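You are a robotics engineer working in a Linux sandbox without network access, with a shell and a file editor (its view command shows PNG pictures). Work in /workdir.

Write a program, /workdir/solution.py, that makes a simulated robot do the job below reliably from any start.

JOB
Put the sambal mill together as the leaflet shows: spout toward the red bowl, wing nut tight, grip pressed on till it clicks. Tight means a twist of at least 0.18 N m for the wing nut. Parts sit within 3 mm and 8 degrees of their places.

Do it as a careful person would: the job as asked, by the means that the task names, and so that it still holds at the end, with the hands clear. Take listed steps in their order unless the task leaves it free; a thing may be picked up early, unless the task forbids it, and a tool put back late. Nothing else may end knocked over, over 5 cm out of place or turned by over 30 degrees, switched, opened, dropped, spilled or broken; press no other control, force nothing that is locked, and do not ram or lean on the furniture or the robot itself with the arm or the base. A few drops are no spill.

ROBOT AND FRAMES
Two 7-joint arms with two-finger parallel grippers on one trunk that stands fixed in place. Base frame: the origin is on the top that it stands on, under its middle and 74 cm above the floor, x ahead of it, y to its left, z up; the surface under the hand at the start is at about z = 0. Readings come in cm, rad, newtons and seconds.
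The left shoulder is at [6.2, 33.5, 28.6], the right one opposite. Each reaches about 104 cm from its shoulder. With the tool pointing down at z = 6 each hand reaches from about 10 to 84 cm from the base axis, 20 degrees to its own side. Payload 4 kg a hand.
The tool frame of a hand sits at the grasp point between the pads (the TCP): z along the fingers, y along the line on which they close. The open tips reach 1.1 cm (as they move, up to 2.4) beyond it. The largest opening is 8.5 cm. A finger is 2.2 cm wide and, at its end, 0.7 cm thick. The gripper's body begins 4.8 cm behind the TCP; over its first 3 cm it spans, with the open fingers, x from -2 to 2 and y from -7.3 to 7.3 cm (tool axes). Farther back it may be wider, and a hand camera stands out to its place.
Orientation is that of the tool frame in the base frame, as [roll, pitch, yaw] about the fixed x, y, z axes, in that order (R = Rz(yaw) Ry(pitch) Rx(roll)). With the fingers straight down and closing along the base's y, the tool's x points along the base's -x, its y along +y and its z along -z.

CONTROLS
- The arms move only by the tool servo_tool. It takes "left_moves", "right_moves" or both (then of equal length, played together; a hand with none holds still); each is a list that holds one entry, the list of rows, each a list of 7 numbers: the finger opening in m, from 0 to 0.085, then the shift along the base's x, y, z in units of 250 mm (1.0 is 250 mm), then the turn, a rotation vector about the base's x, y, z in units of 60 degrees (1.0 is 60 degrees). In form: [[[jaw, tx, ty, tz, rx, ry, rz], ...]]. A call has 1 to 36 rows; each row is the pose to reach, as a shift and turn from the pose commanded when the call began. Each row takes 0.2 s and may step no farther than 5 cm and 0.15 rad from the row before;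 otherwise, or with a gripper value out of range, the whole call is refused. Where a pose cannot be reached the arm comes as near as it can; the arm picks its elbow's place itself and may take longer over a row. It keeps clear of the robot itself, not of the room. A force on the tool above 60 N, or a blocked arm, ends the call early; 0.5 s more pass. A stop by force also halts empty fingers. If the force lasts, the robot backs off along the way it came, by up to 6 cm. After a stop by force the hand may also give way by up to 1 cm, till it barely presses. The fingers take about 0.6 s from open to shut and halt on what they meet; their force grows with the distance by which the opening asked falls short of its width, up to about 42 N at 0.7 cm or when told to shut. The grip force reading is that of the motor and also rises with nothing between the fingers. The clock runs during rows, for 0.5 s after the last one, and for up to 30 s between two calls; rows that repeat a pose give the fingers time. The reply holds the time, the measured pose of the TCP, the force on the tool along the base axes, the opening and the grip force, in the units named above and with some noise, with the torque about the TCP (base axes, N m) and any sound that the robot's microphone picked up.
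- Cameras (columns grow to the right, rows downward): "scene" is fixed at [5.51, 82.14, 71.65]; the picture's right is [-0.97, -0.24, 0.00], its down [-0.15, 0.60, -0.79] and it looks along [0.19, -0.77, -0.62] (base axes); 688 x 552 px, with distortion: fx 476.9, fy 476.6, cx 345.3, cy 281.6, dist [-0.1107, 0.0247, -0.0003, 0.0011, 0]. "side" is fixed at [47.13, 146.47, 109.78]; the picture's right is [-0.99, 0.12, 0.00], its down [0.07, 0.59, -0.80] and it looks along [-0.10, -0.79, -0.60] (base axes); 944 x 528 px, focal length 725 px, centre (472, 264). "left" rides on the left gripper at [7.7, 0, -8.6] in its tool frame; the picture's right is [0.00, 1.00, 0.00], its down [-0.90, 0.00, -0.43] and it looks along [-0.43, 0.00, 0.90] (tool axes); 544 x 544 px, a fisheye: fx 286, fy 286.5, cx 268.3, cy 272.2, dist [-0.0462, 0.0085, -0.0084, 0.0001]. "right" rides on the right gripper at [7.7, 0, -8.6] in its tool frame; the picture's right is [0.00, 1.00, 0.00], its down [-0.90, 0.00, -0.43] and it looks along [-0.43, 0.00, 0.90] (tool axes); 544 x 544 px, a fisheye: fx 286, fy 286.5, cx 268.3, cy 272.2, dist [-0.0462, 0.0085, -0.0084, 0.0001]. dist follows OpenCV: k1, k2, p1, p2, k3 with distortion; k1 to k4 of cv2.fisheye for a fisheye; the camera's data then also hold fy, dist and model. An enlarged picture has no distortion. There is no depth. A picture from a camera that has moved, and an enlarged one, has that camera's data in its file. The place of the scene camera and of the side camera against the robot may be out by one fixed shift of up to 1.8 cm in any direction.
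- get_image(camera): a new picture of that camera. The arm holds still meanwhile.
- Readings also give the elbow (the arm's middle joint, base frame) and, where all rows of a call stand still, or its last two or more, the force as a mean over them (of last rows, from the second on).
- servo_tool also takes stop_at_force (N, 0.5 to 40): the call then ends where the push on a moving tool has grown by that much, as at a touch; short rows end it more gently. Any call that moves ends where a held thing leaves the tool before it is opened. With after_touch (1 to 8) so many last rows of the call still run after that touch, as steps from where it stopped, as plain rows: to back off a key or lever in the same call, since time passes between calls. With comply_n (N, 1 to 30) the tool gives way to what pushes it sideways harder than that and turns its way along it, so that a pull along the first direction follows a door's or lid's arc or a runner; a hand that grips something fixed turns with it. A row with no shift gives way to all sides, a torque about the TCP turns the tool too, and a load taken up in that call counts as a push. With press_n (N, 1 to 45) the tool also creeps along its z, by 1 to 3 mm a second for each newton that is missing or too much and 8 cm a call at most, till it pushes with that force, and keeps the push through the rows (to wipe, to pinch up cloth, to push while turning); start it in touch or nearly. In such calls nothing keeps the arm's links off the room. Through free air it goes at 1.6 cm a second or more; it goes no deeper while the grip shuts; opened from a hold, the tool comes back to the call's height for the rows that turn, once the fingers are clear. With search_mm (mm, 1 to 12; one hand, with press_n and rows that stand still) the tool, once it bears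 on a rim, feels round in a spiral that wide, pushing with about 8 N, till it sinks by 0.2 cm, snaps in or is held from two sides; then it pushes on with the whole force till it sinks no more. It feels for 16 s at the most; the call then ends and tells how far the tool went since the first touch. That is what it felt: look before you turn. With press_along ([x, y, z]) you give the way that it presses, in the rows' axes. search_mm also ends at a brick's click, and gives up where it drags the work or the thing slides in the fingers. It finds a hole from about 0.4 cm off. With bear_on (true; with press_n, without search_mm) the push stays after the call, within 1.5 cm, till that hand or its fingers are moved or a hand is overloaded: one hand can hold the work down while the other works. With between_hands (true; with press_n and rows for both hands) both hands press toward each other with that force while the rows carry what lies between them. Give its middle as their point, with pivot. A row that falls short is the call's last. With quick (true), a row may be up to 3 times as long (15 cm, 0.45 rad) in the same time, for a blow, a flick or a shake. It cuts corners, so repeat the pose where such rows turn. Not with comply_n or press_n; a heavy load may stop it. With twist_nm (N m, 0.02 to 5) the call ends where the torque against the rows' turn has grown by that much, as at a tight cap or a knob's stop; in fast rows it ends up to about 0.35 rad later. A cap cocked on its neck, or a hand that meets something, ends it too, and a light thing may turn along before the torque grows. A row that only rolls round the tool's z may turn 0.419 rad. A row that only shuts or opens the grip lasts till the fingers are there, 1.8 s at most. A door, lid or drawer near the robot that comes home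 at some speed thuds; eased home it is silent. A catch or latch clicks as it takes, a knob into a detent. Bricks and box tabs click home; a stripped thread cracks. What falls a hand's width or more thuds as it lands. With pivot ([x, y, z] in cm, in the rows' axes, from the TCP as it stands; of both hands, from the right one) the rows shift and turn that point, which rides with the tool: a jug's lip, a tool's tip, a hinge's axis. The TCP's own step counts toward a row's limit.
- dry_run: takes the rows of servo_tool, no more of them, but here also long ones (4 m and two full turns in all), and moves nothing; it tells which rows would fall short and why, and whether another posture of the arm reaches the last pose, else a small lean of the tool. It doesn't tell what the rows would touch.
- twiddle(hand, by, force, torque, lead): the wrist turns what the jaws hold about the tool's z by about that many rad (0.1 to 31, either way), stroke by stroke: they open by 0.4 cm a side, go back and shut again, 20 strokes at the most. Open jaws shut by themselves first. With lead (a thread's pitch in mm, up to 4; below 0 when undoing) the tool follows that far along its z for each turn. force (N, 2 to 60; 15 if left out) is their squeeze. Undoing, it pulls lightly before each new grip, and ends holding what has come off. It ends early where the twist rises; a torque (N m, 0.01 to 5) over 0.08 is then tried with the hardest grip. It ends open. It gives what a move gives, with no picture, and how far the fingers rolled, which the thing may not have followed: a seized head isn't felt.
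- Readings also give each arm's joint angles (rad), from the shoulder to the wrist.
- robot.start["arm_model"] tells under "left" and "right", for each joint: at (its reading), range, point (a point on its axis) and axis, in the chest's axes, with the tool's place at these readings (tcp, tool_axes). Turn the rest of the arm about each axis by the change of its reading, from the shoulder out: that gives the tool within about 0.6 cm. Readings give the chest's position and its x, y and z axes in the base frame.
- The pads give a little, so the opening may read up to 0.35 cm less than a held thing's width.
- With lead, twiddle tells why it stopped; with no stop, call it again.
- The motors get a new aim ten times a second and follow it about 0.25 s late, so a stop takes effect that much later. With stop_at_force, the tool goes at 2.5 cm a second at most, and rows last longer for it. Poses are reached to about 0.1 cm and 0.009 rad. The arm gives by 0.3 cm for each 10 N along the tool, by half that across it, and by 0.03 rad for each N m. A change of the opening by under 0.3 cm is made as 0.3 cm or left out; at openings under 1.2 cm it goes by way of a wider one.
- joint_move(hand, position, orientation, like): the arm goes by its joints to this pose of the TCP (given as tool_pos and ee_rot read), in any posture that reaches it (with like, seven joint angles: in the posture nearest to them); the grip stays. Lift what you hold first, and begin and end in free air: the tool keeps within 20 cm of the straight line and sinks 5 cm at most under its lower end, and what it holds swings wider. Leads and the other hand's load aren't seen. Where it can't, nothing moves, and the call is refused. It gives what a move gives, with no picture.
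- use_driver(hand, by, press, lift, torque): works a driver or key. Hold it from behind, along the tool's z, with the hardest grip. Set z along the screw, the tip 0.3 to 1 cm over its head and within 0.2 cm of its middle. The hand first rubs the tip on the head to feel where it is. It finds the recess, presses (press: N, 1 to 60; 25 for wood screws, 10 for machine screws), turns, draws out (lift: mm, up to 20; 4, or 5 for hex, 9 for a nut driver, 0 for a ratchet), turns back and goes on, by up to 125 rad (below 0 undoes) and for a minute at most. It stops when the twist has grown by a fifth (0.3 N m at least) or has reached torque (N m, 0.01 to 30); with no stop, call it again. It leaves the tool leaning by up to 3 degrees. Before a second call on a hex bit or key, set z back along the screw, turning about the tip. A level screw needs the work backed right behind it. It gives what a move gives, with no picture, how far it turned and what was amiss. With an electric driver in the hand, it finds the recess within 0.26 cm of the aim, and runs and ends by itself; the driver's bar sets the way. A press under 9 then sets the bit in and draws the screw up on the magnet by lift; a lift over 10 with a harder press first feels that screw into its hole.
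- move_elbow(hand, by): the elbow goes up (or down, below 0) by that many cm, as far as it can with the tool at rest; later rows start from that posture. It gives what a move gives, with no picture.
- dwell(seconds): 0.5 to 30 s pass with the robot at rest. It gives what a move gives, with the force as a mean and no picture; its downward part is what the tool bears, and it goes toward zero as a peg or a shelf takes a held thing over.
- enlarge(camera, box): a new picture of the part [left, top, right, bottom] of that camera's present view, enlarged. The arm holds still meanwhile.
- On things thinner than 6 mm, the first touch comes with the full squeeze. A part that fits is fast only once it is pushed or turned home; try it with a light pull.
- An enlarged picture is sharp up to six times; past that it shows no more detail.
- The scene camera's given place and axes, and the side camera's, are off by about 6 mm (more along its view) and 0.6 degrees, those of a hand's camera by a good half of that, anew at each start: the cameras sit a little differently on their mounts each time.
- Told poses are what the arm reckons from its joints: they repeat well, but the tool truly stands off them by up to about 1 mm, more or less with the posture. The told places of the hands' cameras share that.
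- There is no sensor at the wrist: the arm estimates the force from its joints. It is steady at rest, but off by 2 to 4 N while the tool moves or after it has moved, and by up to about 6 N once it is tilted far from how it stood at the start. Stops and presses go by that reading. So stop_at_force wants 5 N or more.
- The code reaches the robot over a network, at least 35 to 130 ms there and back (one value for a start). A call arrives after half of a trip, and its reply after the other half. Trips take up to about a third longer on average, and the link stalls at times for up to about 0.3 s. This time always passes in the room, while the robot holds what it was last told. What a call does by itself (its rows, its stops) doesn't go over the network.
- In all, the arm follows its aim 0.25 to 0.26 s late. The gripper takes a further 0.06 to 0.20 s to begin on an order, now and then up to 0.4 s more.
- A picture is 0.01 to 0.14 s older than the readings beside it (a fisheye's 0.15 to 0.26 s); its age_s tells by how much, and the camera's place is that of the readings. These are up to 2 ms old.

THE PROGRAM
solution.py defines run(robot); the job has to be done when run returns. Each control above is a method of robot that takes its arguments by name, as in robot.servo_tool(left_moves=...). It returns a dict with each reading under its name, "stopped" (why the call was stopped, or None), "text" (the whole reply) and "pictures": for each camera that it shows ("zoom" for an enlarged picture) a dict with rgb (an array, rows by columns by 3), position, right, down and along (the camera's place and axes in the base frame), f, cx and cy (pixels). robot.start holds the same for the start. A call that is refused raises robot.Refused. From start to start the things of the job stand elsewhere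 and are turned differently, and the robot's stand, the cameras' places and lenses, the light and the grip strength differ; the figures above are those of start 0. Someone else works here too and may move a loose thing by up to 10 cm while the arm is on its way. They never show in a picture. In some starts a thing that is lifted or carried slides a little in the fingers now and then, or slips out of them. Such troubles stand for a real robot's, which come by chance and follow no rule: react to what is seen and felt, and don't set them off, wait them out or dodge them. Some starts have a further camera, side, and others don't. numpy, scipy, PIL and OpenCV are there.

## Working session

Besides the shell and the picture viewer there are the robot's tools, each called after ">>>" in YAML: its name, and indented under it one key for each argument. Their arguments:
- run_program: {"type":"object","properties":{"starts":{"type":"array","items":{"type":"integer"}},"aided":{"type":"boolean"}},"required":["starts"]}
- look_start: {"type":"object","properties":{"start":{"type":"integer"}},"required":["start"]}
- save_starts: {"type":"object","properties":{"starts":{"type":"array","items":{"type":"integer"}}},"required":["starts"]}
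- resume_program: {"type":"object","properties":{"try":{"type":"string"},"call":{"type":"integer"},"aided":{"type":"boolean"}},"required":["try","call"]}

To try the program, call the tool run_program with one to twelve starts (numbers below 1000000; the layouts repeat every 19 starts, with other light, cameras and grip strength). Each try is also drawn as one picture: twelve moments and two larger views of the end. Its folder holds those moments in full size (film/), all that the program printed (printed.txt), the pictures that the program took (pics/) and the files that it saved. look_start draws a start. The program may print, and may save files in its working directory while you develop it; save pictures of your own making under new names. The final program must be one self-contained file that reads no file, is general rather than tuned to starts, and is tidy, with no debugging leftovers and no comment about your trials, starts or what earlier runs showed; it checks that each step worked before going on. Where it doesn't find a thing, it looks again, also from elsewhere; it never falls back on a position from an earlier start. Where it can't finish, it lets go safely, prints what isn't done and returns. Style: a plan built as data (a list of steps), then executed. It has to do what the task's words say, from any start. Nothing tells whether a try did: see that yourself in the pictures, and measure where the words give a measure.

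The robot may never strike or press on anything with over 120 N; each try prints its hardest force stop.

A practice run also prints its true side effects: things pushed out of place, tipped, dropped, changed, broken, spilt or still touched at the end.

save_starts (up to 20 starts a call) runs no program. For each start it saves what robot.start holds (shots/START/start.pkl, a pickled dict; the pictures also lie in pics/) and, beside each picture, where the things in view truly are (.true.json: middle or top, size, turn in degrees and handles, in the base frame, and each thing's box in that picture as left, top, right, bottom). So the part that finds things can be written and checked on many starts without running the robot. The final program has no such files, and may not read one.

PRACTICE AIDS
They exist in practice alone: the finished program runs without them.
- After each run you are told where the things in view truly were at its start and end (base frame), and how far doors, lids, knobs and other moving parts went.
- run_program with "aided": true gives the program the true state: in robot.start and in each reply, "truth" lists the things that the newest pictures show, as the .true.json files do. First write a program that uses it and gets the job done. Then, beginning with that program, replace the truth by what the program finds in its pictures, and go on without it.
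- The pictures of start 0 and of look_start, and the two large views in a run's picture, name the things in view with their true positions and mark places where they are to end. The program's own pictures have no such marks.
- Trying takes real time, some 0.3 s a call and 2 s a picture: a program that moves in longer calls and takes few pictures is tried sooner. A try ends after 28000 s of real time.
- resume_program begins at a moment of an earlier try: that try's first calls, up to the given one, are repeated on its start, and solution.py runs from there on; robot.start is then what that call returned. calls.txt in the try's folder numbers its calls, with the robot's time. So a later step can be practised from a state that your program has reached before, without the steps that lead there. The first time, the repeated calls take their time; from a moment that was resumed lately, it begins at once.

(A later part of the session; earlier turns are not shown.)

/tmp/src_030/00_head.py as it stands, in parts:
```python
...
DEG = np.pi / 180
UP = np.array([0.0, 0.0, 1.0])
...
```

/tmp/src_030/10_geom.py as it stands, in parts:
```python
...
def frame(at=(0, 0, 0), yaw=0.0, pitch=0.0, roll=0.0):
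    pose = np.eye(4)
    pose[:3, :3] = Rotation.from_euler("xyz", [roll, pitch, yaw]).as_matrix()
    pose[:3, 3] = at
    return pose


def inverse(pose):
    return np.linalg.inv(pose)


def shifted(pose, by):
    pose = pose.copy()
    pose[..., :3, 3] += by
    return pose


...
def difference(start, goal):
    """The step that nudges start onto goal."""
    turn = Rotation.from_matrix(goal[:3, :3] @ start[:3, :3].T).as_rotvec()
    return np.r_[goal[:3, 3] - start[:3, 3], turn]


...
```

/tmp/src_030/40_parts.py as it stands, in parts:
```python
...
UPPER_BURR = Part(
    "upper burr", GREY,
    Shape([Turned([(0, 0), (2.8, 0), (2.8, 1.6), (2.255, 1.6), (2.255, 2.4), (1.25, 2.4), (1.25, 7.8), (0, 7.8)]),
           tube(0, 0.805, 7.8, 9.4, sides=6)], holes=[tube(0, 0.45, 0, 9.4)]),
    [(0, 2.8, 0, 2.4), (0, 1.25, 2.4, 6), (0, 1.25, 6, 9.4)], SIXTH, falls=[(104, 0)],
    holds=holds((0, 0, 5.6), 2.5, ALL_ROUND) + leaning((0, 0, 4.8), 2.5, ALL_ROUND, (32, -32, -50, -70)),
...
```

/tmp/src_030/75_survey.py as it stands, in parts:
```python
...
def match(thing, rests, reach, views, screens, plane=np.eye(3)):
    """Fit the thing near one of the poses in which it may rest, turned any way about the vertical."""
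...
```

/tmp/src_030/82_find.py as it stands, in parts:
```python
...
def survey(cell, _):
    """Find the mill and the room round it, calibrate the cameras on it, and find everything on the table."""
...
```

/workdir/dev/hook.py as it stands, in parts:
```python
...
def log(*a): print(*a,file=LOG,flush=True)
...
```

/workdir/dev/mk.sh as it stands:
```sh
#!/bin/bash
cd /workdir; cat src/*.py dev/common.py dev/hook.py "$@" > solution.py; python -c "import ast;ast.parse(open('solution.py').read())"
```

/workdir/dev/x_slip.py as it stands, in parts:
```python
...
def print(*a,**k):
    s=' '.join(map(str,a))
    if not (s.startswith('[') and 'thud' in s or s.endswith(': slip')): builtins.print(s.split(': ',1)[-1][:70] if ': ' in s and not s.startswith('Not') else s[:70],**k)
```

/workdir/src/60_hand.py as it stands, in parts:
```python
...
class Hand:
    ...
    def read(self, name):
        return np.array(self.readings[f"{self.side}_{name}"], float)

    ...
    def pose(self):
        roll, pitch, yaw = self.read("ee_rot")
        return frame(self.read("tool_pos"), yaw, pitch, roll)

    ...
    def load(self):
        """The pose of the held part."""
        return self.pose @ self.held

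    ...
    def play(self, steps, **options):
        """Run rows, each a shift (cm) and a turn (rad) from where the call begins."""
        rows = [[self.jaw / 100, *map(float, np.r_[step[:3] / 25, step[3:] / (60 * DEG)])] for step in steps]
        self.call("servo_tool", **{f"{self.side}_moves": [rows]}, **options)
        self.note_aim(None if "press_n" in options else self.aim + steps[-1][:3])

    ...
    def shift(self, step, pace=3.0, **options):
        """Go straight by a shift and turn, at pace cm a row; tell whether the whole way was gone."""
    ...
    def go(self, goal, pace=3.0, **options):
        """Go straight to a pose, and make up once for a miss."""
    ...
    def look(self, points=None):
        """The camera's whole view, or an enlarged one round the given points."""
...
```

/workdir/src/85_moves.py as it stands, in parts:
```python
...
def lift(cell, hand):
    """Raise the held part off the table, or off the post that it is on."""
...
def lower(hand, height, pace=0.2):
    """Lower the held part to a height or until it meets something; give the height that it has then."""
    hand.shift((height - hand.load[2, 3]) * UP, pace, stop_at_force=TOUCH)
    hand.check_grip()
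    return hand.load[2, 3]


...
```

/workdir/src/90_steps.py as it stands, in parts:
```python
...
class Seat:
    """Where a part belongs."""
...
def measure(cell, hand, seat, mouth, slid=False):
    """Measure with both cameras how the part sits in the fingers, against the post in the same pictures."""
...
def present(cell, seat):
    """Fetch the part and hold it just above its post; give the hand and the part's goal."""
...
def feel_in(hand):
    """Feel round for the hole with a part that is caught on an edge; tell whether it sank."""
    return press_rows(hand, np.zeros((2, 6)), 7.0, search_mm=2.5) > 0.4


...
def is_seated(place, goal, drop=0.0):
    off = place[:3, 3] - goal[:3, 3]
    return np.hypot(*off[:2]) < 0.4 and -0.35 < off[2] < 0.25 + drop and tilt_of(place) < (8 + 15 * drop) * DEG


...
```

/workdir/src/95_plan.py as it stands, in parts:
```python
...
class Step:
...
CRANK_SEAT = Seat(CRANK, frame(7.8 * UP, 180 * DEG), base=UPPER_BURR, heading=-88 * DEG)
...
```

View /workdir/runs/031_start79/film.png

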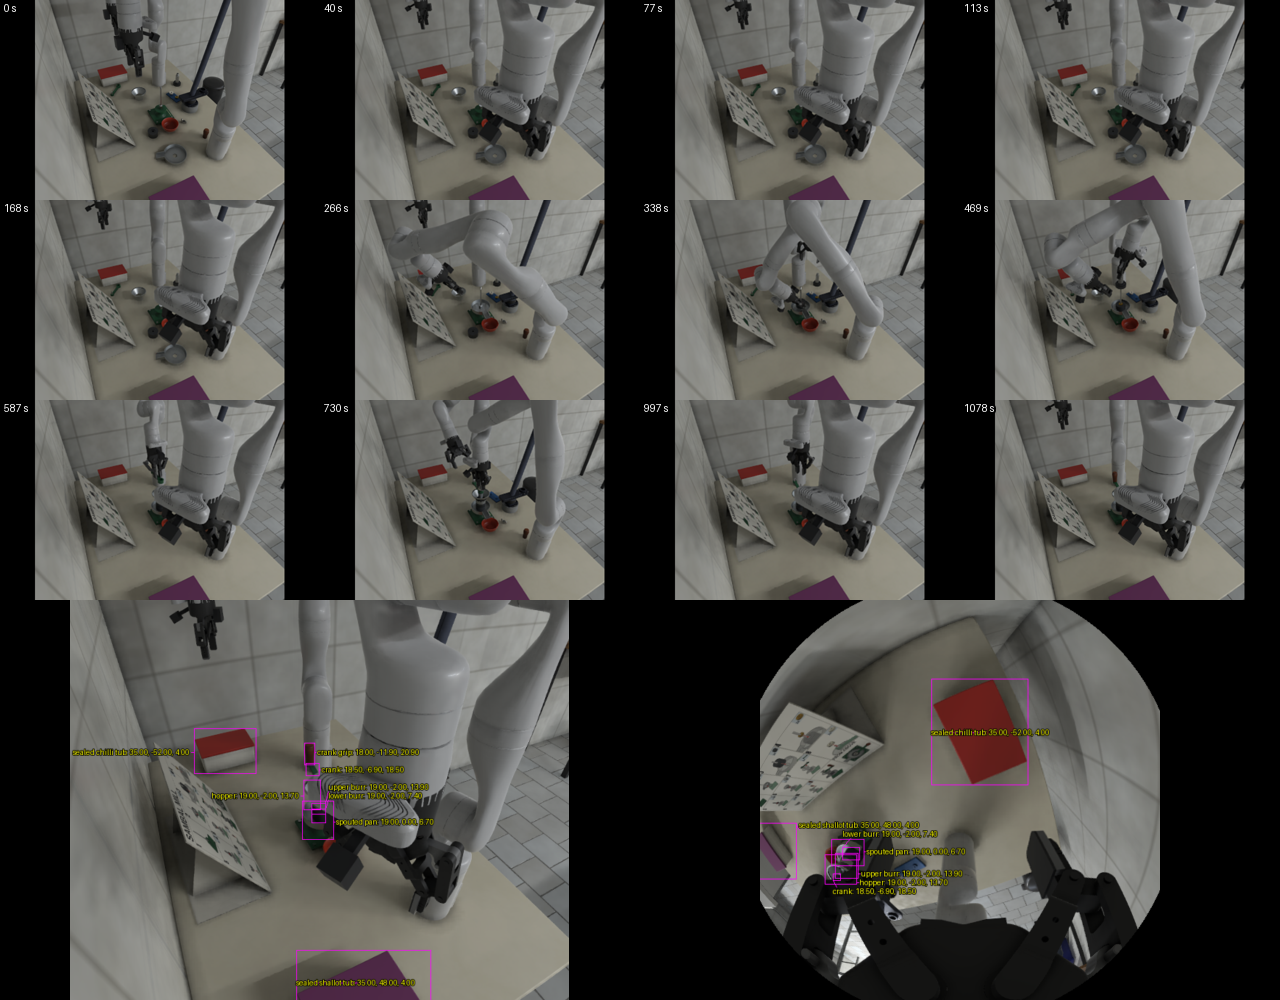

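```bash
cd /workdir && for s in 79 81 91; do echo "--- $s"; awk '/== crank on/,/== nylon/' runs/031_start$s/log.txt | awk '/follow_base/{p=1} p' | grep -v "clock:" | sed -E "s/stopped in row.*/STOP/; s/\{'stop_at_force': ([0-9.]+)\}/sf\1/; s/\{'press_n'.*\}/SEARCH/" | cut -c1-135; done
```

```text
--- 79
    fit follow_base upper burr [-0.02  0.03  0.05] [0.  0.  2.2] sup 0.67 [-0.02  0.01  0.08] [ 0.    0.01 -0.05]
    fit fitted crank [0.1  0.22 0.05] [ 0.1 -0.4 -0.5] sup 0.67 [-0.03 -0.    0.1 ] [-0.    0.04  0.01]
    fit fitted crank [0.1  0.08 0.01] [ 0.1 -0.4 -0.5] sup 0.65 [-0.03 -0.    0.1 ] [-0.    0.04  0.  ]
    fit fitted crank [ 0.01 -0.    0.  ] [-0. -0.  0.] sup 0.62 [-0.03 -0.    0.09] [-0.    0.04 -0.  ]
    fit fitted crank [-0.01  0.   -0.  ] [ 0.  0. -0.] sup 0.67 [-0.03 -0.    0.1 ] [-0.    0.04  0.01]
[280 603s] r servo sf12.0 [19.03 -6.02 24.48] z=21.72 F [ 2.3  1.4 -0.6] Mz 0.2 w 1.58 
    fit fitted crank [-0.01 -0.03 -0.15] [ 0.1 -0.1  0.1] sup 0.65 [-0.05  0.03  0.2 ] [-0.01 -0.07  0.14]
    fit fitted crank [0. 0. 0.] [-0. -0.  0.] sup 0.66 [-0.05  0.03  0.19] [-0.01 -0.07  0.13]
    fit fitted crank [-0. -0. -0.] [ 0. -0. -0.] sup 0.65 [-0.05  0.03  0.2 ] [-0.01 -0.07  0.14]
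[283 608s] r servo sf12.0 [19.04 -5.96 24.13] z=21.17 F [ 2.7  3.  -0.9] Mz 0.21 w 1.58 
[284 612s] r servo sf7.0 [19.09 -5.89 21.42] z=18.46 F [ 2.8 -0.1 -2.7] Mz 0.08 w 1.58 STOP
[285 621s] r servo SEARCH [19.01 -6.23 20.01] z=17.42 F [2.9 0.7 3.5] Mz 0.18 w 1.58 STOP
[286 623s] r servo sf7.0 [19.03 -6.23 20.01] z=17.42 F [ 1.3 -0.9  1.5] Mz 0.2 w 1.58 STOP
[287 640s] r servo SEARCH [18.82 -6.15 19.88] z=17.37 F [ 2.9 -3.6  5.8] Mz 0.31 w 1.58 
    fit fitted crank [-0.01  0.04  0.51] [ 5.  -0.6 -0.1] sup 0.66 [-0.05 -0.03  0.13] [-0.04  0.09  0.1 ]
    fit fitted crank [ 0.03 -0.02  0.01] [ 0.   0.1 -0. ] sup 0.67 [-0.02 -0.01  0.12] [-0.02  0.07  0.06]
    fit fitted crank [ 0.   -0.01 -0.  ] [-0.  -0.1  0. ] sup 0.66 [-0.01 -0.    0.11] [-0.02  0.07  0.07]
[290 647s] r servo  [18.79 -6.11 20.39] z=18.37 F [ 2.7 -2.3 -1.5] Mz 0.15 w 1.58 
    fit follow_base upper burr [ 0.1  -0.03  0.14] [0.  0.  8.6] sup 0.70 [-0.05 -0.01  0.17] [-0.01  0.07 -0.05]
[293 654s] r servo sf12.0 [18.83 -5.71 21.55] z=18.77 F [ 1.3  0.5 -1.1] Mz 0.05 w 1.58 
    fit fitted crank [ 0.07 -0.    0.02] [-0.7  0.1 -0.3] sup 0.73 [ 0.   -0.02 -0.04] [-0.02  0.05  0.03]
[296 657s] r servo sf12.0 [18.85 -5.82 21.01] z=18.28 F [1.6 2.2 0.1] Mz 0.14 w 1.58 
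[297 659s] r servo sf7.0 [18.85 -5.74 19.8 ] z=17.08 F [-0.1  1.4  1.1] Mz 0.02 w 1.58 STOP
    fit fitted crank [ 0.01 -0.02 -0.01] [ 0.1 -0.5  0.1] sup 0.71 [ 0.   -0.01  0.04] [-0.01  0.06  0.03]
[300 662s] r servo  [19.2  -5.79 19.79] z=17.07 F [1.1 2.3 0.7] Mz 0.14 w 1.58 
  TRUTH moved crank [19.2, -7.0, 18.5] -> [18.7, -7.1, 18.2] -93.0
[301 663s] r servo  [19.2  -5.78 19.79]  F [1.  2.6 0.8] Mz 0.09 w 2.45 
[302 665s] r servo  [19.32 -7.88 28.6 ]  F [0.8 0.4 0.3] Mz 0.05 w 2.45 
    fit inspect crank [-0.07  0.01  0.17] [ 5.1  2.4 -5.2] sup 0.68
  TRUTH {'centre': [18.7, -7.1, 18.2], 'yaw': -93.0, 'tilt': 5, 'foot_top_z': [16.2, 20.2]}
STATE 6 304
== nylon washer on the crank rss 263 cpu 149
--- 81
    fit follow_base upper burr [-0.03 -0.06  0.04] [ 0.   0.  -2.3] sup 0.71 [-0.07  0.09  0.08] [0.09 0.02 0.01]
    fit fitted crank [0.02 0.12 0.1 ] [ 0.  -0.2 -0.2] sup 0.86 [-0.03 -0.03 -0.13] [-0.06  0.05 -0.1 ]
    fit fitted crank [ 0.02 -0.03  0.1 ] [ 0.  -0.2 -0.2] sup 0.86 [-0.03 -0.03 -0.13] [-0.05  0.04 -0.1 ]
[269 574s] l servo sf12.0 [23.96 -5.03 24.13] z=21.60 F [-0.9  1.4 -1. ] Mz 0.25 w 1.6 
    fit fitted crank [-0.01  0.02 -0.  ] [ 0.1 -0.3 -0. ] sup 0.81 [-0.   -0.04 -0.09] [-0.06  0.06 -0.02]
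[272 576s] l servo sf12.0 [23.96 -5.04 23.77] z=21.24 F [-0.4  1.5 -0.1] Mz 0.08 w 1.6 
[273 580s] l servo sf7.0 [23.99 -5.06 20.87] z=18.35 F [ 0.6  0.4 -0.5] Mz 0.17 w 1.6 STOP
[274 584s] l servo SEARCH [23.97 -5.08 19.9 ] z=17.41 F [-0.3  0.9  0.4] Mz 0.2 w 1.6 STOP
[275 585s] l servo sf7.0 [24.   -5.13 19.87] z=17.38 F [-0.3  1.   0.3] Mz 0.19 w 1.6 STOP
[276 602s] l servo SEARCH [23.99 -5.03 19.81] z=17.34 F [ 0.1 -1.6  4.2] Mz 0.2 w 1.6 
    fit fitted crank [0.19 0.09 0.06] [-0.5 -5.9 -1.2] sup 0.34 [ 0.04 -0.03 -0.  ] [-0.02  0.   -0.33]
    fit fitted crank [0.05 0.02 0.14] [ 0.1 -4.3 -1.4] sup 0.42 [ 0.03 -0.03 -0.  ] [-0.03  0.01 -0.28]
    fit fitted crank [ 0.04 -0.02  0.13] [ 0.1  0.1 -0.5] sup 0.40 [ 0.03 -0.04 -0.03] [-0.03  0.07  0.11]
    fit fitted crank [ 0.03  0.05 -0.02] [-0.8 -0.2 -0.2] sup 0.80 [ 0.04 -0.04 -0.07] [-0.04  0.04  0.01]
[279 616s] l servo  [23.98 -5.   19.96] z=18.14 F [-0.2 -3.1 -6.8] Mz 0.18 w 1.6 
    fit follow_base upper burr [0.04 0.   0.03] [ 0.   0.  14.8] sup 0.71 [-0.02 -0.05 -0.04] [-0.05  0.    0.07]
[282 620s] l servo sf12.0 [23.85 -4.51 21.51] z=19.09 F [ 1.  -0.7 -0.7] Mz -0.08 w 1.6 
[283 620s] l servo sf12.0 [23.91 -4.6  21.26] z=18.82 F [-0.5  1.4  0.1] Mz 0.11 w 1.6 
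    fit fitted crank [-0.05  0.02 -0.05] [-1.   0.4  0. ] sup 0.81 [ 0.02 -0.03 -0.06] [-0.07  0.06  0.04]
[286 623s] l servo sf12.0 [23.99 -4.71 21.04] z=18.60 F [0.4 0.9 4.2] Mz 0.08 w 1.6 
[287 624s] l servo sf12.0 [23.96 -4.73 20.85] z=18.41 F [1.3 0.4 4. ] Mz 0.08 w 1.6 
[288 626s] l servo sf7.0 [23.95 -4.59 19.62] z=17.17 F [-0.2  0.7  0.8] Mz 0.07 w 1.6 STOP
    fit fitted crank [ 0.12  0.02 -0.19] [-0.  -1.5 -0.7] sup 0.34 [0.03 0.02 0.1 ] [-0.03 -0.16 -0.1 ]
    fit fitted crank [ 0.07 -0.02  0.89] [ 6.5 -0.2 -0.4] sup 0.74 [0.02 0.01 0.09] [-0.14 -0.07  0.08]
    fit fitted crank [ 0.06  0.19 -0.84] [-5.5  0.1 -0.2] sup 0.73 [0.02 0.01 0.09] [-0.14 -0.07  0.08]
    fit fitted crank [ 0.06  0.05 -0.07] [ 0.5 -0.  -0.3] sup 0.73 [0.02 0.01 0.09] [-0.14 -0.07  0.08]
[291 639s] l servo  [23.88 -4.62 20.4 ] z=18.92 F [-0.3  2.3  0.4] Mz 0.09 w 1.6 
    fit follow_base upper burr [0.02 0.   0.02] [0.  0.  3.6] sup 0.75 [-0.   -0.05 -0.03] [-0.05 -0.01  0.04]
[294 644s] l servo sf12.0 [23.8  -4.19 21.25] z=18.92 F [2.8 1.4 0.1] Mz -0.1 w 1.6 
    fit fitted crank [ 0.02 -0.04  0.05] [-0.3 -0.  -0. ] sup 0.78 [ 0.02 -0.05  0.07] [-0.08 -0.08  0.05]
[297 647s] l servo sf12.0 [23.83 -4.21 20.77] z=18.53 F [1.7 1.8 0.8] Mz 0.08 w 1.6 
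[298 649s] l servo sf7.0 [23.88 -4.25 20.64] z=18.40 F [2.4 1.8 2.2] Mz 0.11 w 1.6 STOP
[299 657s] l servo SEARCH [23.76 -4.13 19.07] z=16.82 F [2.4 1.3 1.7] Mz 0.12 w 1.6 STOP
[300 658s] l servo sf7.0 [23.78 -4.13 19.07] z=16.82 F [2.  1.3 1.5] Mz 0.13 w 1.6 
    fit fitted crank [0.04 0.1  0.1 ] [ 2.8 -0.5 -0.3] sup 0.77 [0.   0.01 0.15] [-0.15 -0.13  0.04]
[303 661s] l servo  [24.1  -4.14 19.07] z=16.91 F [1.5 1.  1.7] Mz 0.02 w 1.6 
[304 662s] l servo  [24.09 -4.14 19.07]  F [ 1.  -0.1  1.5] Mz 0.05 w 2.35 
[305 664s] l servo  [23.89  0.15 26.9 ]  F [1.6 1.6 0.7] Mz -0.08 w 2.35 
    fit inspect crank [ 0.02 -0.02  0.11] [ 4.1 -0.7 -5.1] sup 0.76
  TRUTH {'centre': [24.0, -7.1, 18.2], 'yaw': -90.0, 'tilt': 4, 'foot_top_z': [16.3, 20.2]}
STATE 6 307
== nylon washer on the crank rss 262 cpu 158
--- 91
    fit follow_base upper burr [ 0.05 -0.14  0.03] [ 0.   0.  -0.4] sup 0.73 [-0.    0.08  0.09] [ 0.05 -0.    0.  ]
    fit fitted crank [ 0.09 -0.06  0.08] [-0.1 -1.3 -0.4] sup 0.78 [-0.06 -0.03 -0.07] [-0.05  0.03 -0.09]
    fit fitted crank [ 0.09 -0.05  0.08] [-0.1 -1.3 -0.3] sup 0.77 [-0.06 -0.02 -0.06] [-0.05  0.04 -0.07]
[288 656s] l servo sf12.0 [23.92 -5.83 24.35] z=21.61 F [-0.5  0.   0.8] Mz -0.02 w 1.6 
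    fit fitted crank [ 0.01  0.01 -0.  ] [-0.  -0.3  0.1] sup 0.74 [-0.04  0.02 -0.01] [-0.05  0.05 -0.05]
[291 658s] l servo sf12.0 [23.95 -5.82 23.96] z=21.22 F [-1.1 -0.3  1.6] Mz -0.1 w 1.6 
[292 662s] l servo sf7.0 [24.   -5.9  21.21] z=18.47 F [ 0.8 -1.1 -2.2] Mz -0.03 w 1.6 STOP
[293 672s] l servo SEARCH [24.08 -5.95 19.92] z=17.24 F [-0.4 -1.8  3.7] Mz -0.02 w 1.6 STOP
[294 674s] l servo sf7.0 [24.11 -6.   19.9 ] z=17.24 F [-0.2 -0.3  3. ] Mz 0.0 w 1.6 STOP
[295 691s] l servo SEARCH [24.16 -5.89 19.81] z=17.17 F [ 1.2 -3.6  5.4] Mz -0.15 w 1.6 
    fit fitted crank [-0.27  0.01 -0.08] [-0.3  5.7  1. ] sup 0.29 [-0.07  0.05  0.1 ] [ 0.   -0.12 -0.05]
    fit fitted crank [ 0.01  0.23 -1.33] [-7.4 -0.5 -0.3] sup 0.70 [-0.06  0.04  0.12] [-0.17  0.08 -0.25]
    fit fitted crank [0.04 0.27 0.6 ] [ 4.4 -0.3 -0.4] sup 0.74 [-0.06  0.04  0.11] [-0.17  0.04 -0.08]
    fit fitted crank [ 0.02  0.18 -0.23] [-1.6 -0.6 -0.3] sup 0.75 [-0.06  0.04  0.11] [-0.17  0.04 -0.08]
[298 702s] l servo  [24.17 -5.89 20.2 ] z=18.55 F [ 3.6 -5.1 -1.9] Mz -0.19 w 1.6 
    fit follow_base upper burr [0.03 0.02 0.  ] [0.  0.  0.6] sup 0.71 [-0.01 -0.05 -0.11] [-0.04  0.    0.11]
[301 706s] l servo sf12.0 [23.97 -5.19 21.87] z=19.11 F [-0.2  0.8 -1.3] Mz 0.02 w 1.6 
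[302 707s] l servo sf12.0 [24.18 -5.38 21.67] z=18.91 F [-1.   1.6  0.2] Mz 0.08 w 1.6 
    fit fitted crank [-0.05 -0.01 -0.  ] [-0.1  0.7 -0. ] sup 0.75 [-0.06  0.    0.09] [-0.12 -0.01 -0.06]
[305 709s] l servo sf12.0 [24.14 -5.36 21.34] z=18.56 F [-0.7  0.3  0.8] Mz 0.16 w 1.6 
[306 712s] l servo sf7.0 [24.17 -5.27 19.82] z=17.04 F [ 1.4 -1.4  2. ] Mz 0.12 w 1.6 STOP
    fit fitted crank [0.05 0.23 0.11] [ 0.4 -0.9 -0.4] sup 0.25 [-0.02  0.04  0.01] [ 0.08  0.06 -0.07]
    fit fitted crank [0.08 0.01 1.01] [ 6.  -0.2 -0.3] sup 0.69 [-0.02  0.04  0.01] [-0.15 -0.06 -0.19]
    fit fitted crank [ 0.03  0.19 -0.94] [-5.8 -0.5 -0.1] sup 0.68 [-0.02  0.04  0.01] [-0.15  0.09 -0.3 ]
    fit fitted crank [ 0.01  0.18 -0.07] [-0.1 -0.7  0.1] sup 0.73 [-0.02  0.04  0.01] [-0.13  0.05 -0.12]
[309 721s] l servo  [24.15 -5.28 20.54] z=18.98 F [ 1.3  2.1 -2.7] Mz -0.09 w 1.6 
    fit follow_base upper burr [ 0.02 -0.08  0.02] [0.  0.  0.5] sup 0.71 [-0.05  0.05 -0.  ] [ 0.04 -0.    0.06]
[312 726s] l servo sf12.0 [24.07 -4.84 21.57] z=19.04 F [-0.7 -1.  -2.6] Mz 0.1 w 1.6 
    fit fitted crank [ 0.   -0.02 -0.14] [-0.1  0.3 -0.2] sup 0.78 [-0.04 -0.03  0.15] [-0.15 -0.11 -0.05]
[315 729s] l servo sf12.0 [24.09 -4.87 21.29] z=18.61 F [ 0.1 -0.6 -2.5] Mz 0.14 w 1.6 
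[316 730s] l servo sf12.0 [24.16 -4.73 21.25] z=18.60 F [-0.2 -0.3 -2.1] Mz 0.15 w 1.6 
[317 731s] l servo sf7.0 [24.18 -4.76 21.09] z=18.44 F [-0.6 -0.8 -1.2] Mz 0.12 w 1.6 STOP
[318 737s] l servo SEARCH [24.28 -4.66 19.32] z=16.66 F [ 0.8 -2.   1.4] Mz 0.0 w 1.6 STOP
[319 737s] l servo sf7.0 [24.27 -4.66 19.32] z=16.66 F [ 0.9 -1.9 -1.2] Mz -0.01 w 1.6 
    fit fitted crank [0.04 0.13 0.26] [ 4.4  0.5 -0.5] sup 0.75 [-0.03  0.08  0.18] [-0.2  -0.17 -0.15]
[322 740s] l servo  [24.29 -4.67 19.43] z=17.03 F [ 0.4 -1.2  0.1] Mz 0.03 w 1.6 
[323 741s] l servo  [24.29 -4.67 19.42]  F [ 1.5 -2.3  0.7] Mz -0.03 w 2.43 
[324 743s] l servo  [24.47 -2.22 28.1 ]  F [-2.3  2.4 -4.1] Mz 0.04 w 2.43 
    fit inspect crank [ 0.01 -0.03  0.26] [5.  0.7 0.4] sup 0.77
  TRUTH {'centre': [24.3, -7.1, 18.3], 'yaw': -87.0, 'tilt': 5, 'foot_top_z': [16.2, 20.3]}
STATE 6 326
== nylon washer on the crank rss 263 cpu 477
```

```bash
cd /workdir && cat > dev/crank_stats.py <<'E'
import sys,glob,re,numpy as np
for d in sorted(sum([glob.glob(f'/workdir/runs/{r}_*') for r in sys.argv[1:]],[])):
    L=open(d+'/log.txt').read(); 
    if '== crank on' not in L: continue
    L=L[L.index('== crank on'):]; L=L[:L.index('== nylon')] if '== nylon' in L else L; L=L.split('\n')
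    out=[]; pos=[]; t0=0
    for l in L:
        m=re.match(r'\[\d+ (\d+)s\] (.) (\w+) (\{.*\})? *\[([^]]*)\] (z=\S+)?',l)
        if m:
            t=int(m[1]); p=np.array(m[5].split(),float)
            if m[4] and '9.0' in m[4]: pos.append(p); 
            elif m[3]=='servo' and pos and len(pos)>=3 and not m[6]:
                v=pos[-1]-pos[-3]; out.append('lean%.0f'%np.degrees(np.arccos(-v[2]/np.linalg.norm(v)))); pos=[]
            if m[4] and 'search' in m[4]: out.append(f'S{m[6][2:]}({t-t0}s)')
            elif m[4] and '7.0' in m[4]: out.append('L'+m[6][2:])
            t0=t
        if 'TROUBLE' in l: out.append('T')
    print(d.split('/')[-1],*out)
E
python dev/crank_stats.py 028 030 031 | cut -c1-180
```

```text
028_start1 lean17 T T lean17 T lean1 L17.03
028_start24 lean0 L18.65 S17.03(5s) L17.03
028_start28 lean0 L18.83 S17.14(6s) L17.15
028_start54 lean46 L2.56 L0.23 T lean0 T lean19 L18.67 S16.95(18s) L16.95
028_start59 lean1 L18.53 S16.92(5s) L16.93
028_start62 lean1 L18.56 S16.98(18s) L16.97
028_start63 lean18 L2.42 L0.04 lean1 L18.60 S17.03(5s) L17.02
028_start64 lean1 L18.52 S16.88(6s) L16.86
028_start65 lean0 L18.62 S17.01(5s) L17.01
028_start66 lean0 L18.49 S16.92(6s) L16.91
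030_start67 lean0 L18.65 S17.05(7s) L17.05
030_start68 lean32 L18.72 S17.90(10s) L17.40 S17.28(18s) L17.26 S17.20(7s)
030_start69 lean18 L2.45 L0.01 lean0 L17.09
030_start70 lean0 L18.48 S18.47(17s) L18.58 S17.02(5s) L17.01
030_start71 lean1 L18.48 S16.93(6s) L16.93
030_start72 lean17 L2.46 L0.02 lean19 L18.57 S16.89(4s) L16.90
030_start74 lean18 L17.08
030_start75 lean18 L18.55 S17.44(7s) L17.43 S17.42(17s) L17.64 S16.96(5s) L16.96 L18.38 S17.84(5s) L17.81 S17.17(7s) L17.16 L18.29 S17.35(4s) T T L3.40 L0.64 lean1 L17.05
030_start76 lean1 L17.01
030_start79 lean18 L17.04
030_start80 lean0 L18.37 S16.69(5s) L16.69
031_start68 lean32 L17.04
031_start69 lean17 L2.46 L0.06 lean0 L18.58 S17.40(5s) L17.35 S17.28(18s) L17.15 L18.11 S17.19(4s) L17.18 L17.06
031_start71 lean1 L18.67 S17.04(5s) L17.04
031_start75 lean18 L18.71 S17.20(7s) L17.19 L17.05
031_start79 lean18 L18.46 S17.42(9s) L17.42 S17.37(17s) L17.08
031_start81 lean1 L18.35 S17.41(4s) L17.38 S17.34(17s) L17.17 L18.40 S16.82(8s) L16.82
031_start82 lean18 L2.50 L-0.00 lean1 L18.61 S17.02(6s) L17.02
031_start83 lean0 L17.04
031_start85 lean0 L18.34 S16.86(6s) L16.86 L17.02
031_start87 lean32 L17.88 S17.20(6s) L17.21 S17.23(7s) L17.09
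031_start89 lean1 L18.63 S17.04(5s) L17.03
031_start91 lean33 L2.41 L0.01 lean18 L18.47 S17.24(10s) L17.24 S17.17(17s) L17.04 L18.44 S16.66(6s) L16.66
```

```bash
cd /workdir && cat > /tmp/t2.py <<'E'
import sys,glob,re,numpy as np
for d in sorted(sum([glob.glob(f'/workdir/runs/{r}_*') for r in ('028','030','031')],[])):
    L=open(d+'/log.txt').read(); L=L[L.index('== crank on'):L.index('== nylon')].split('\n')
    prev=None; fb=None; aim=None
    for i,l in enumerate(L):
        if 'follow_base' in l: fb=l.split('burr')[1].split('sup')[0]
        m=re.match(r'\[\d+ (\d+)s\] (.) (\w+) (\{.*\})? *\[([^]]*)\] z=(\S+)',l)
        if m:
            p=np.array(m[5].split(),float)
            if m[4] and '12.0' in m[4]: aim=p
            if m[4] and 'search' in m[4]:
                if float(m[6])<17.1: print(d.split('/')[-1],m[2],'drift',(prev-aim)[:2].round(2),'search moved',(p-prev)[:2].round(2),'total',(p-aim)[:2].round(2),'fb',fb)
                break
            prev=p
E
python /tmp/t2.py; cat dev/common.py
```

```text
028_start24 l drift [ 0.05 -0.02] search moved [ 0.17 -0.03] total [ 0.22 -0.05] fb  [ 0.03 -0.   -0.01] [ 0.   0.  -0.6] 
028_start54 r drift [0.1  0.03] search moved [-0.01 -0.1 ] total [ 0.09 -0.07] fb  [ 0.01 -0.01  0.02] [0.  0.  0.2] 
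028_start59 r drift [-0.02  0.01] search moved [0.19 0.01] total [0.17 0.02] fb  [-0.05 -0.07  0.04] [ 0.   0.  -0.8] 
028_start62 l drift [0.05 0.02] search moved [-0.1 -0.1] total [-0.05 -0.08] fb  [-0.05 -0.01 -0.08] [0.  0.  4.6] 
028_start63 l drift [ 0.01 -0.02] search moved [ 0.23 -0.03] total [ 0.24 -0.05] fb  [-0.02  0.    0.03] [0.  0.  1.3] 
028_start64 l drift [ 0.02 -0.04] search moved [-0.21 -0.09] total [-0.19 -0.13] fb  [-0.01 -0.04 -0.01] [0.  0.  2.9] 
028_start65 l drift [ 0.04 -0.01] search moved [0.11 0.09] total [0.15 0.08] fb  [-0.13  0.05 -0.  ] [0.  0.  0.3] 
028_start66 r drift [-0.03  0.01] search moved [ 0.19 -0.09] total [ 0.16 -0.08] fb  [ 0.01  0.03 -0.02] [0.  0.  1.7] 
030_start67 l drift [-0.02  0.01] search moved [-0.1   0.11] total [-0.12  0.12] fb  [-0.09  0.05 -0.02] [ 0.   0.  -3.4] 
030_start71 l drift [ 0.02 -0.06] search moved [-0.07 -0.11] total [-0.05 -0.17] fb  [ 0.03 -0.02 -0.  ] [0.  0.  1.4] 
030_start72 r drift [-0.03 -0.09] search moved [0.05 0.04] total [ 0.02 -0.05] fb  [-0.01  0.02  0.02] [ 0.   0.  -0.9] 
030_start80 l drift [-0.02  0.01] search moved [0.22 0.01] total [0.2  0.02] fb  [ 0.09 -0.04 -0.06] [0.  0.  0.9] 
031_start71 l drift [ 0.   -0.05] search moved [ 0.09 -0.13] total [ 0.09 -0.18] fb  [ 0.07 -0.01  0.01] [ 0.   0.  -2.7] 
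031_start82 l drift [-0.02  0.06] search moved [-0.1  -0.09] total [-0.12 -0.03] fb  [-0.02  0.01 -0.04] [ 0.   0.  -2.2] 
031_start85 r drift [0.   0.09] search moved [ 0.14 -0.06] total [0.14 0.03] fb  [ 0.02  0.04 -0.02] [ 0.   0.  -0.1] 
031_start89 l drift [ 0.01 -0.01] search moved [ 0.27 -0.04] total [ 0.28 -0.05] fb  [0.02 0.04 0.  ] [0.  0.  0.7] 
import pickle, time
np.set_printoptions(precision=2,suppress=True,linewidth=170)
def true_pose(t):
    y=t['yaw']*DEG; c=np.array([*t['centre'][:2],t['foot_top_z'][0]]); d=np.array([np.cos(y),np.sin(y),0])
    if t['name']=='spouted pan': return frame(c+1.73*d,y+np.pi)
    if t['name']=='crank': return frame(c-4.8*d,y)
    return frame(c,y)
def fill_from_truth(cell,T):
    b=T['sambal bowl']; yaw=(b['yaw']-180)*DEG
    mill=frame((*b['centre'][:2],0),yaw)@frame((0,-11.5,0)); cell.places[MILL]=mill; cell.places[BOWL]=frame((*b['centre'][:2],0))
    for p in PARTS:
        if p.name in T: cell.places[p]=true_pose(T[p.name])
    if SPACER in cell.places and WASHER in cell.places:
        a,b=cell.places[SPACER][:3,3],cell.places[WASHER][:3,3]; cell.places[PEG_BOARD]=frame((a+b)/2*(1,1,0),np.arctan2(*(b-a)[1::-1]))
    cell.fixtures+=[wall(apply(mill,(45.,0,0)),-mill[:3,0]),wall(apply(mill,(0,-80.,0)),mill[:3,1])]+[box(mill@frame((16,y,0)),(-11,-8,0),(11,8,8)) for y in(50,-50)]
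    t=T['leaflet'] if 'leaflet' in T else None
    if not t: cell.fixtures+=room_round(mill,find_leaflet([h.view(cell.robot.start['pictures'][h.side]) for h in cell.hands],mill)); return
    t=t; s=np.array(t['size']); lf=frame(t['centre'],t['yaw']*DEG)
    cell.fixtures+=[box(lf,(-21,-9.65+k*4,-13.3),(21,9.65,-13.3+min(26.5,(k+1)*8))) for k in range(4)]
```

```bash
cd /workdir && cat > dev/x_crank.py <<'E'
# crank seating experiment: upper burr straight on the boss, crank seated again and again
def x_survey(cell,_):
    for h in cell.hands: h.look()
    cell.robot.get_image(camera='scene')
    survey(cell,_)
def stir(hand,height,radius,rows,depth,wig):
    lower(hand,height+0.2)
    k=np.arange(1,rows+1); share=k/rows
    r=radius*np.sin(np.pi*np.minimum(share*1.0,1))**0.7*np.abs(np.cos(k*np.pi/25))**0.6 if 0 else radius*np.sin(k*2*np.pi/12)*np.minimum(1,np.minimum(k,rows-k)/3)
    a=k*2*np.pi/58
    path=np.c_[r*np.cos(a),r*np.sin(a),-depth*share,0*k,0*k,wig*DEG*np.sin(k*2*np.pi/9)*np.minimum(1,np.minimum(k,rows-k)/3)]
    last=np.zeros(6)
    for f in range(0,rows,36):
        hand.play(path[f:f+36]-last,pivot=hand.pivot); last=path[f:f+36][-1]
def circles(hand,height,radius,rows,depth,wig):
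    lower(hand,height+0.2)
    k=np.arange(1,rows+1); share=k/rows
    r=radius*np.abs(np.sin(np.pi*share*(rows//36))); a=k*2*np.pi/8
    path=np.c_[r*np.cos(a),r*np.sin(a),-depth*share,0*k,0*k,wig*DEG*np.sin(k*2*np.pi/11)*r/radius]
    last=np.zeros(6)
    for f in range(0,rows,36):
        hand.play(path[f:f+36]-last,pivot=hand.pivot); last=path[f:f+36][-1]
def x_cycles(cell,seat):
    while DEV.setdefault('cyc',0)<12:
        mode='ABCD'[DEV['cyc']%4]; DEV['cyc']+=1
        hand,goal=present(cell,seat); top=goal[2,3]+1.6; before=hand.held.copy(); lean=np.arccos(-hand.pose[2,2])/DEG
        if mode=='B': stir(hand,top,0.18,72,0.6,2)
        if mode=='C': circles(hand,top,0.18,72,0.6,2)
        if mode=='D': circles(hand,top,0.15,36,0.55,0)
        z1=lower(hand,goal[2,3]-0.2); searched=False
        if not is_seated(hand.load,goal): searched=True; feel_in(hand); lower(hand,goal[2,3]-0.2)
        measure(cell,hand,seat,hand.load[:3,3])
        print('CYC',mode,'lean %.0f'%lean,'first %.2f'%(z1-goal[2,3]),'searched'*searched,'end %.2f'%(hand.load[2,3]-goal[2,3]),'pivoted %.1f'%(np.linalg.norm(difference(before,hand.held)[3:])/DEG),'OK' if is_seated(hand.load,goal) else 'JAM',flush=True)
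        line=np.linalg.norm(difference(before,hand.held)[3:])/DEG
        if line>4:
            hand.shift(0.8*UP,0.3); hand.go(shifted(goal,(hand.load[2,3]-goal[2,3])*UP)@inverse(hand.held),0.3,stop_at_force=12)
        lift(cell,hand)
        if line>6: hand.doubtful=True
PLAN=[PLAN[0],Step('upper',slide_on,Seat(UPPER_BURR,frame(8.1*UP,90*DEG))),Step('crank on',x_cycles,CRANK_SEAT)]
E
bash dev/mk.sh dev/x_crank.py dev/h_log.py
```

```text
(no output)
```

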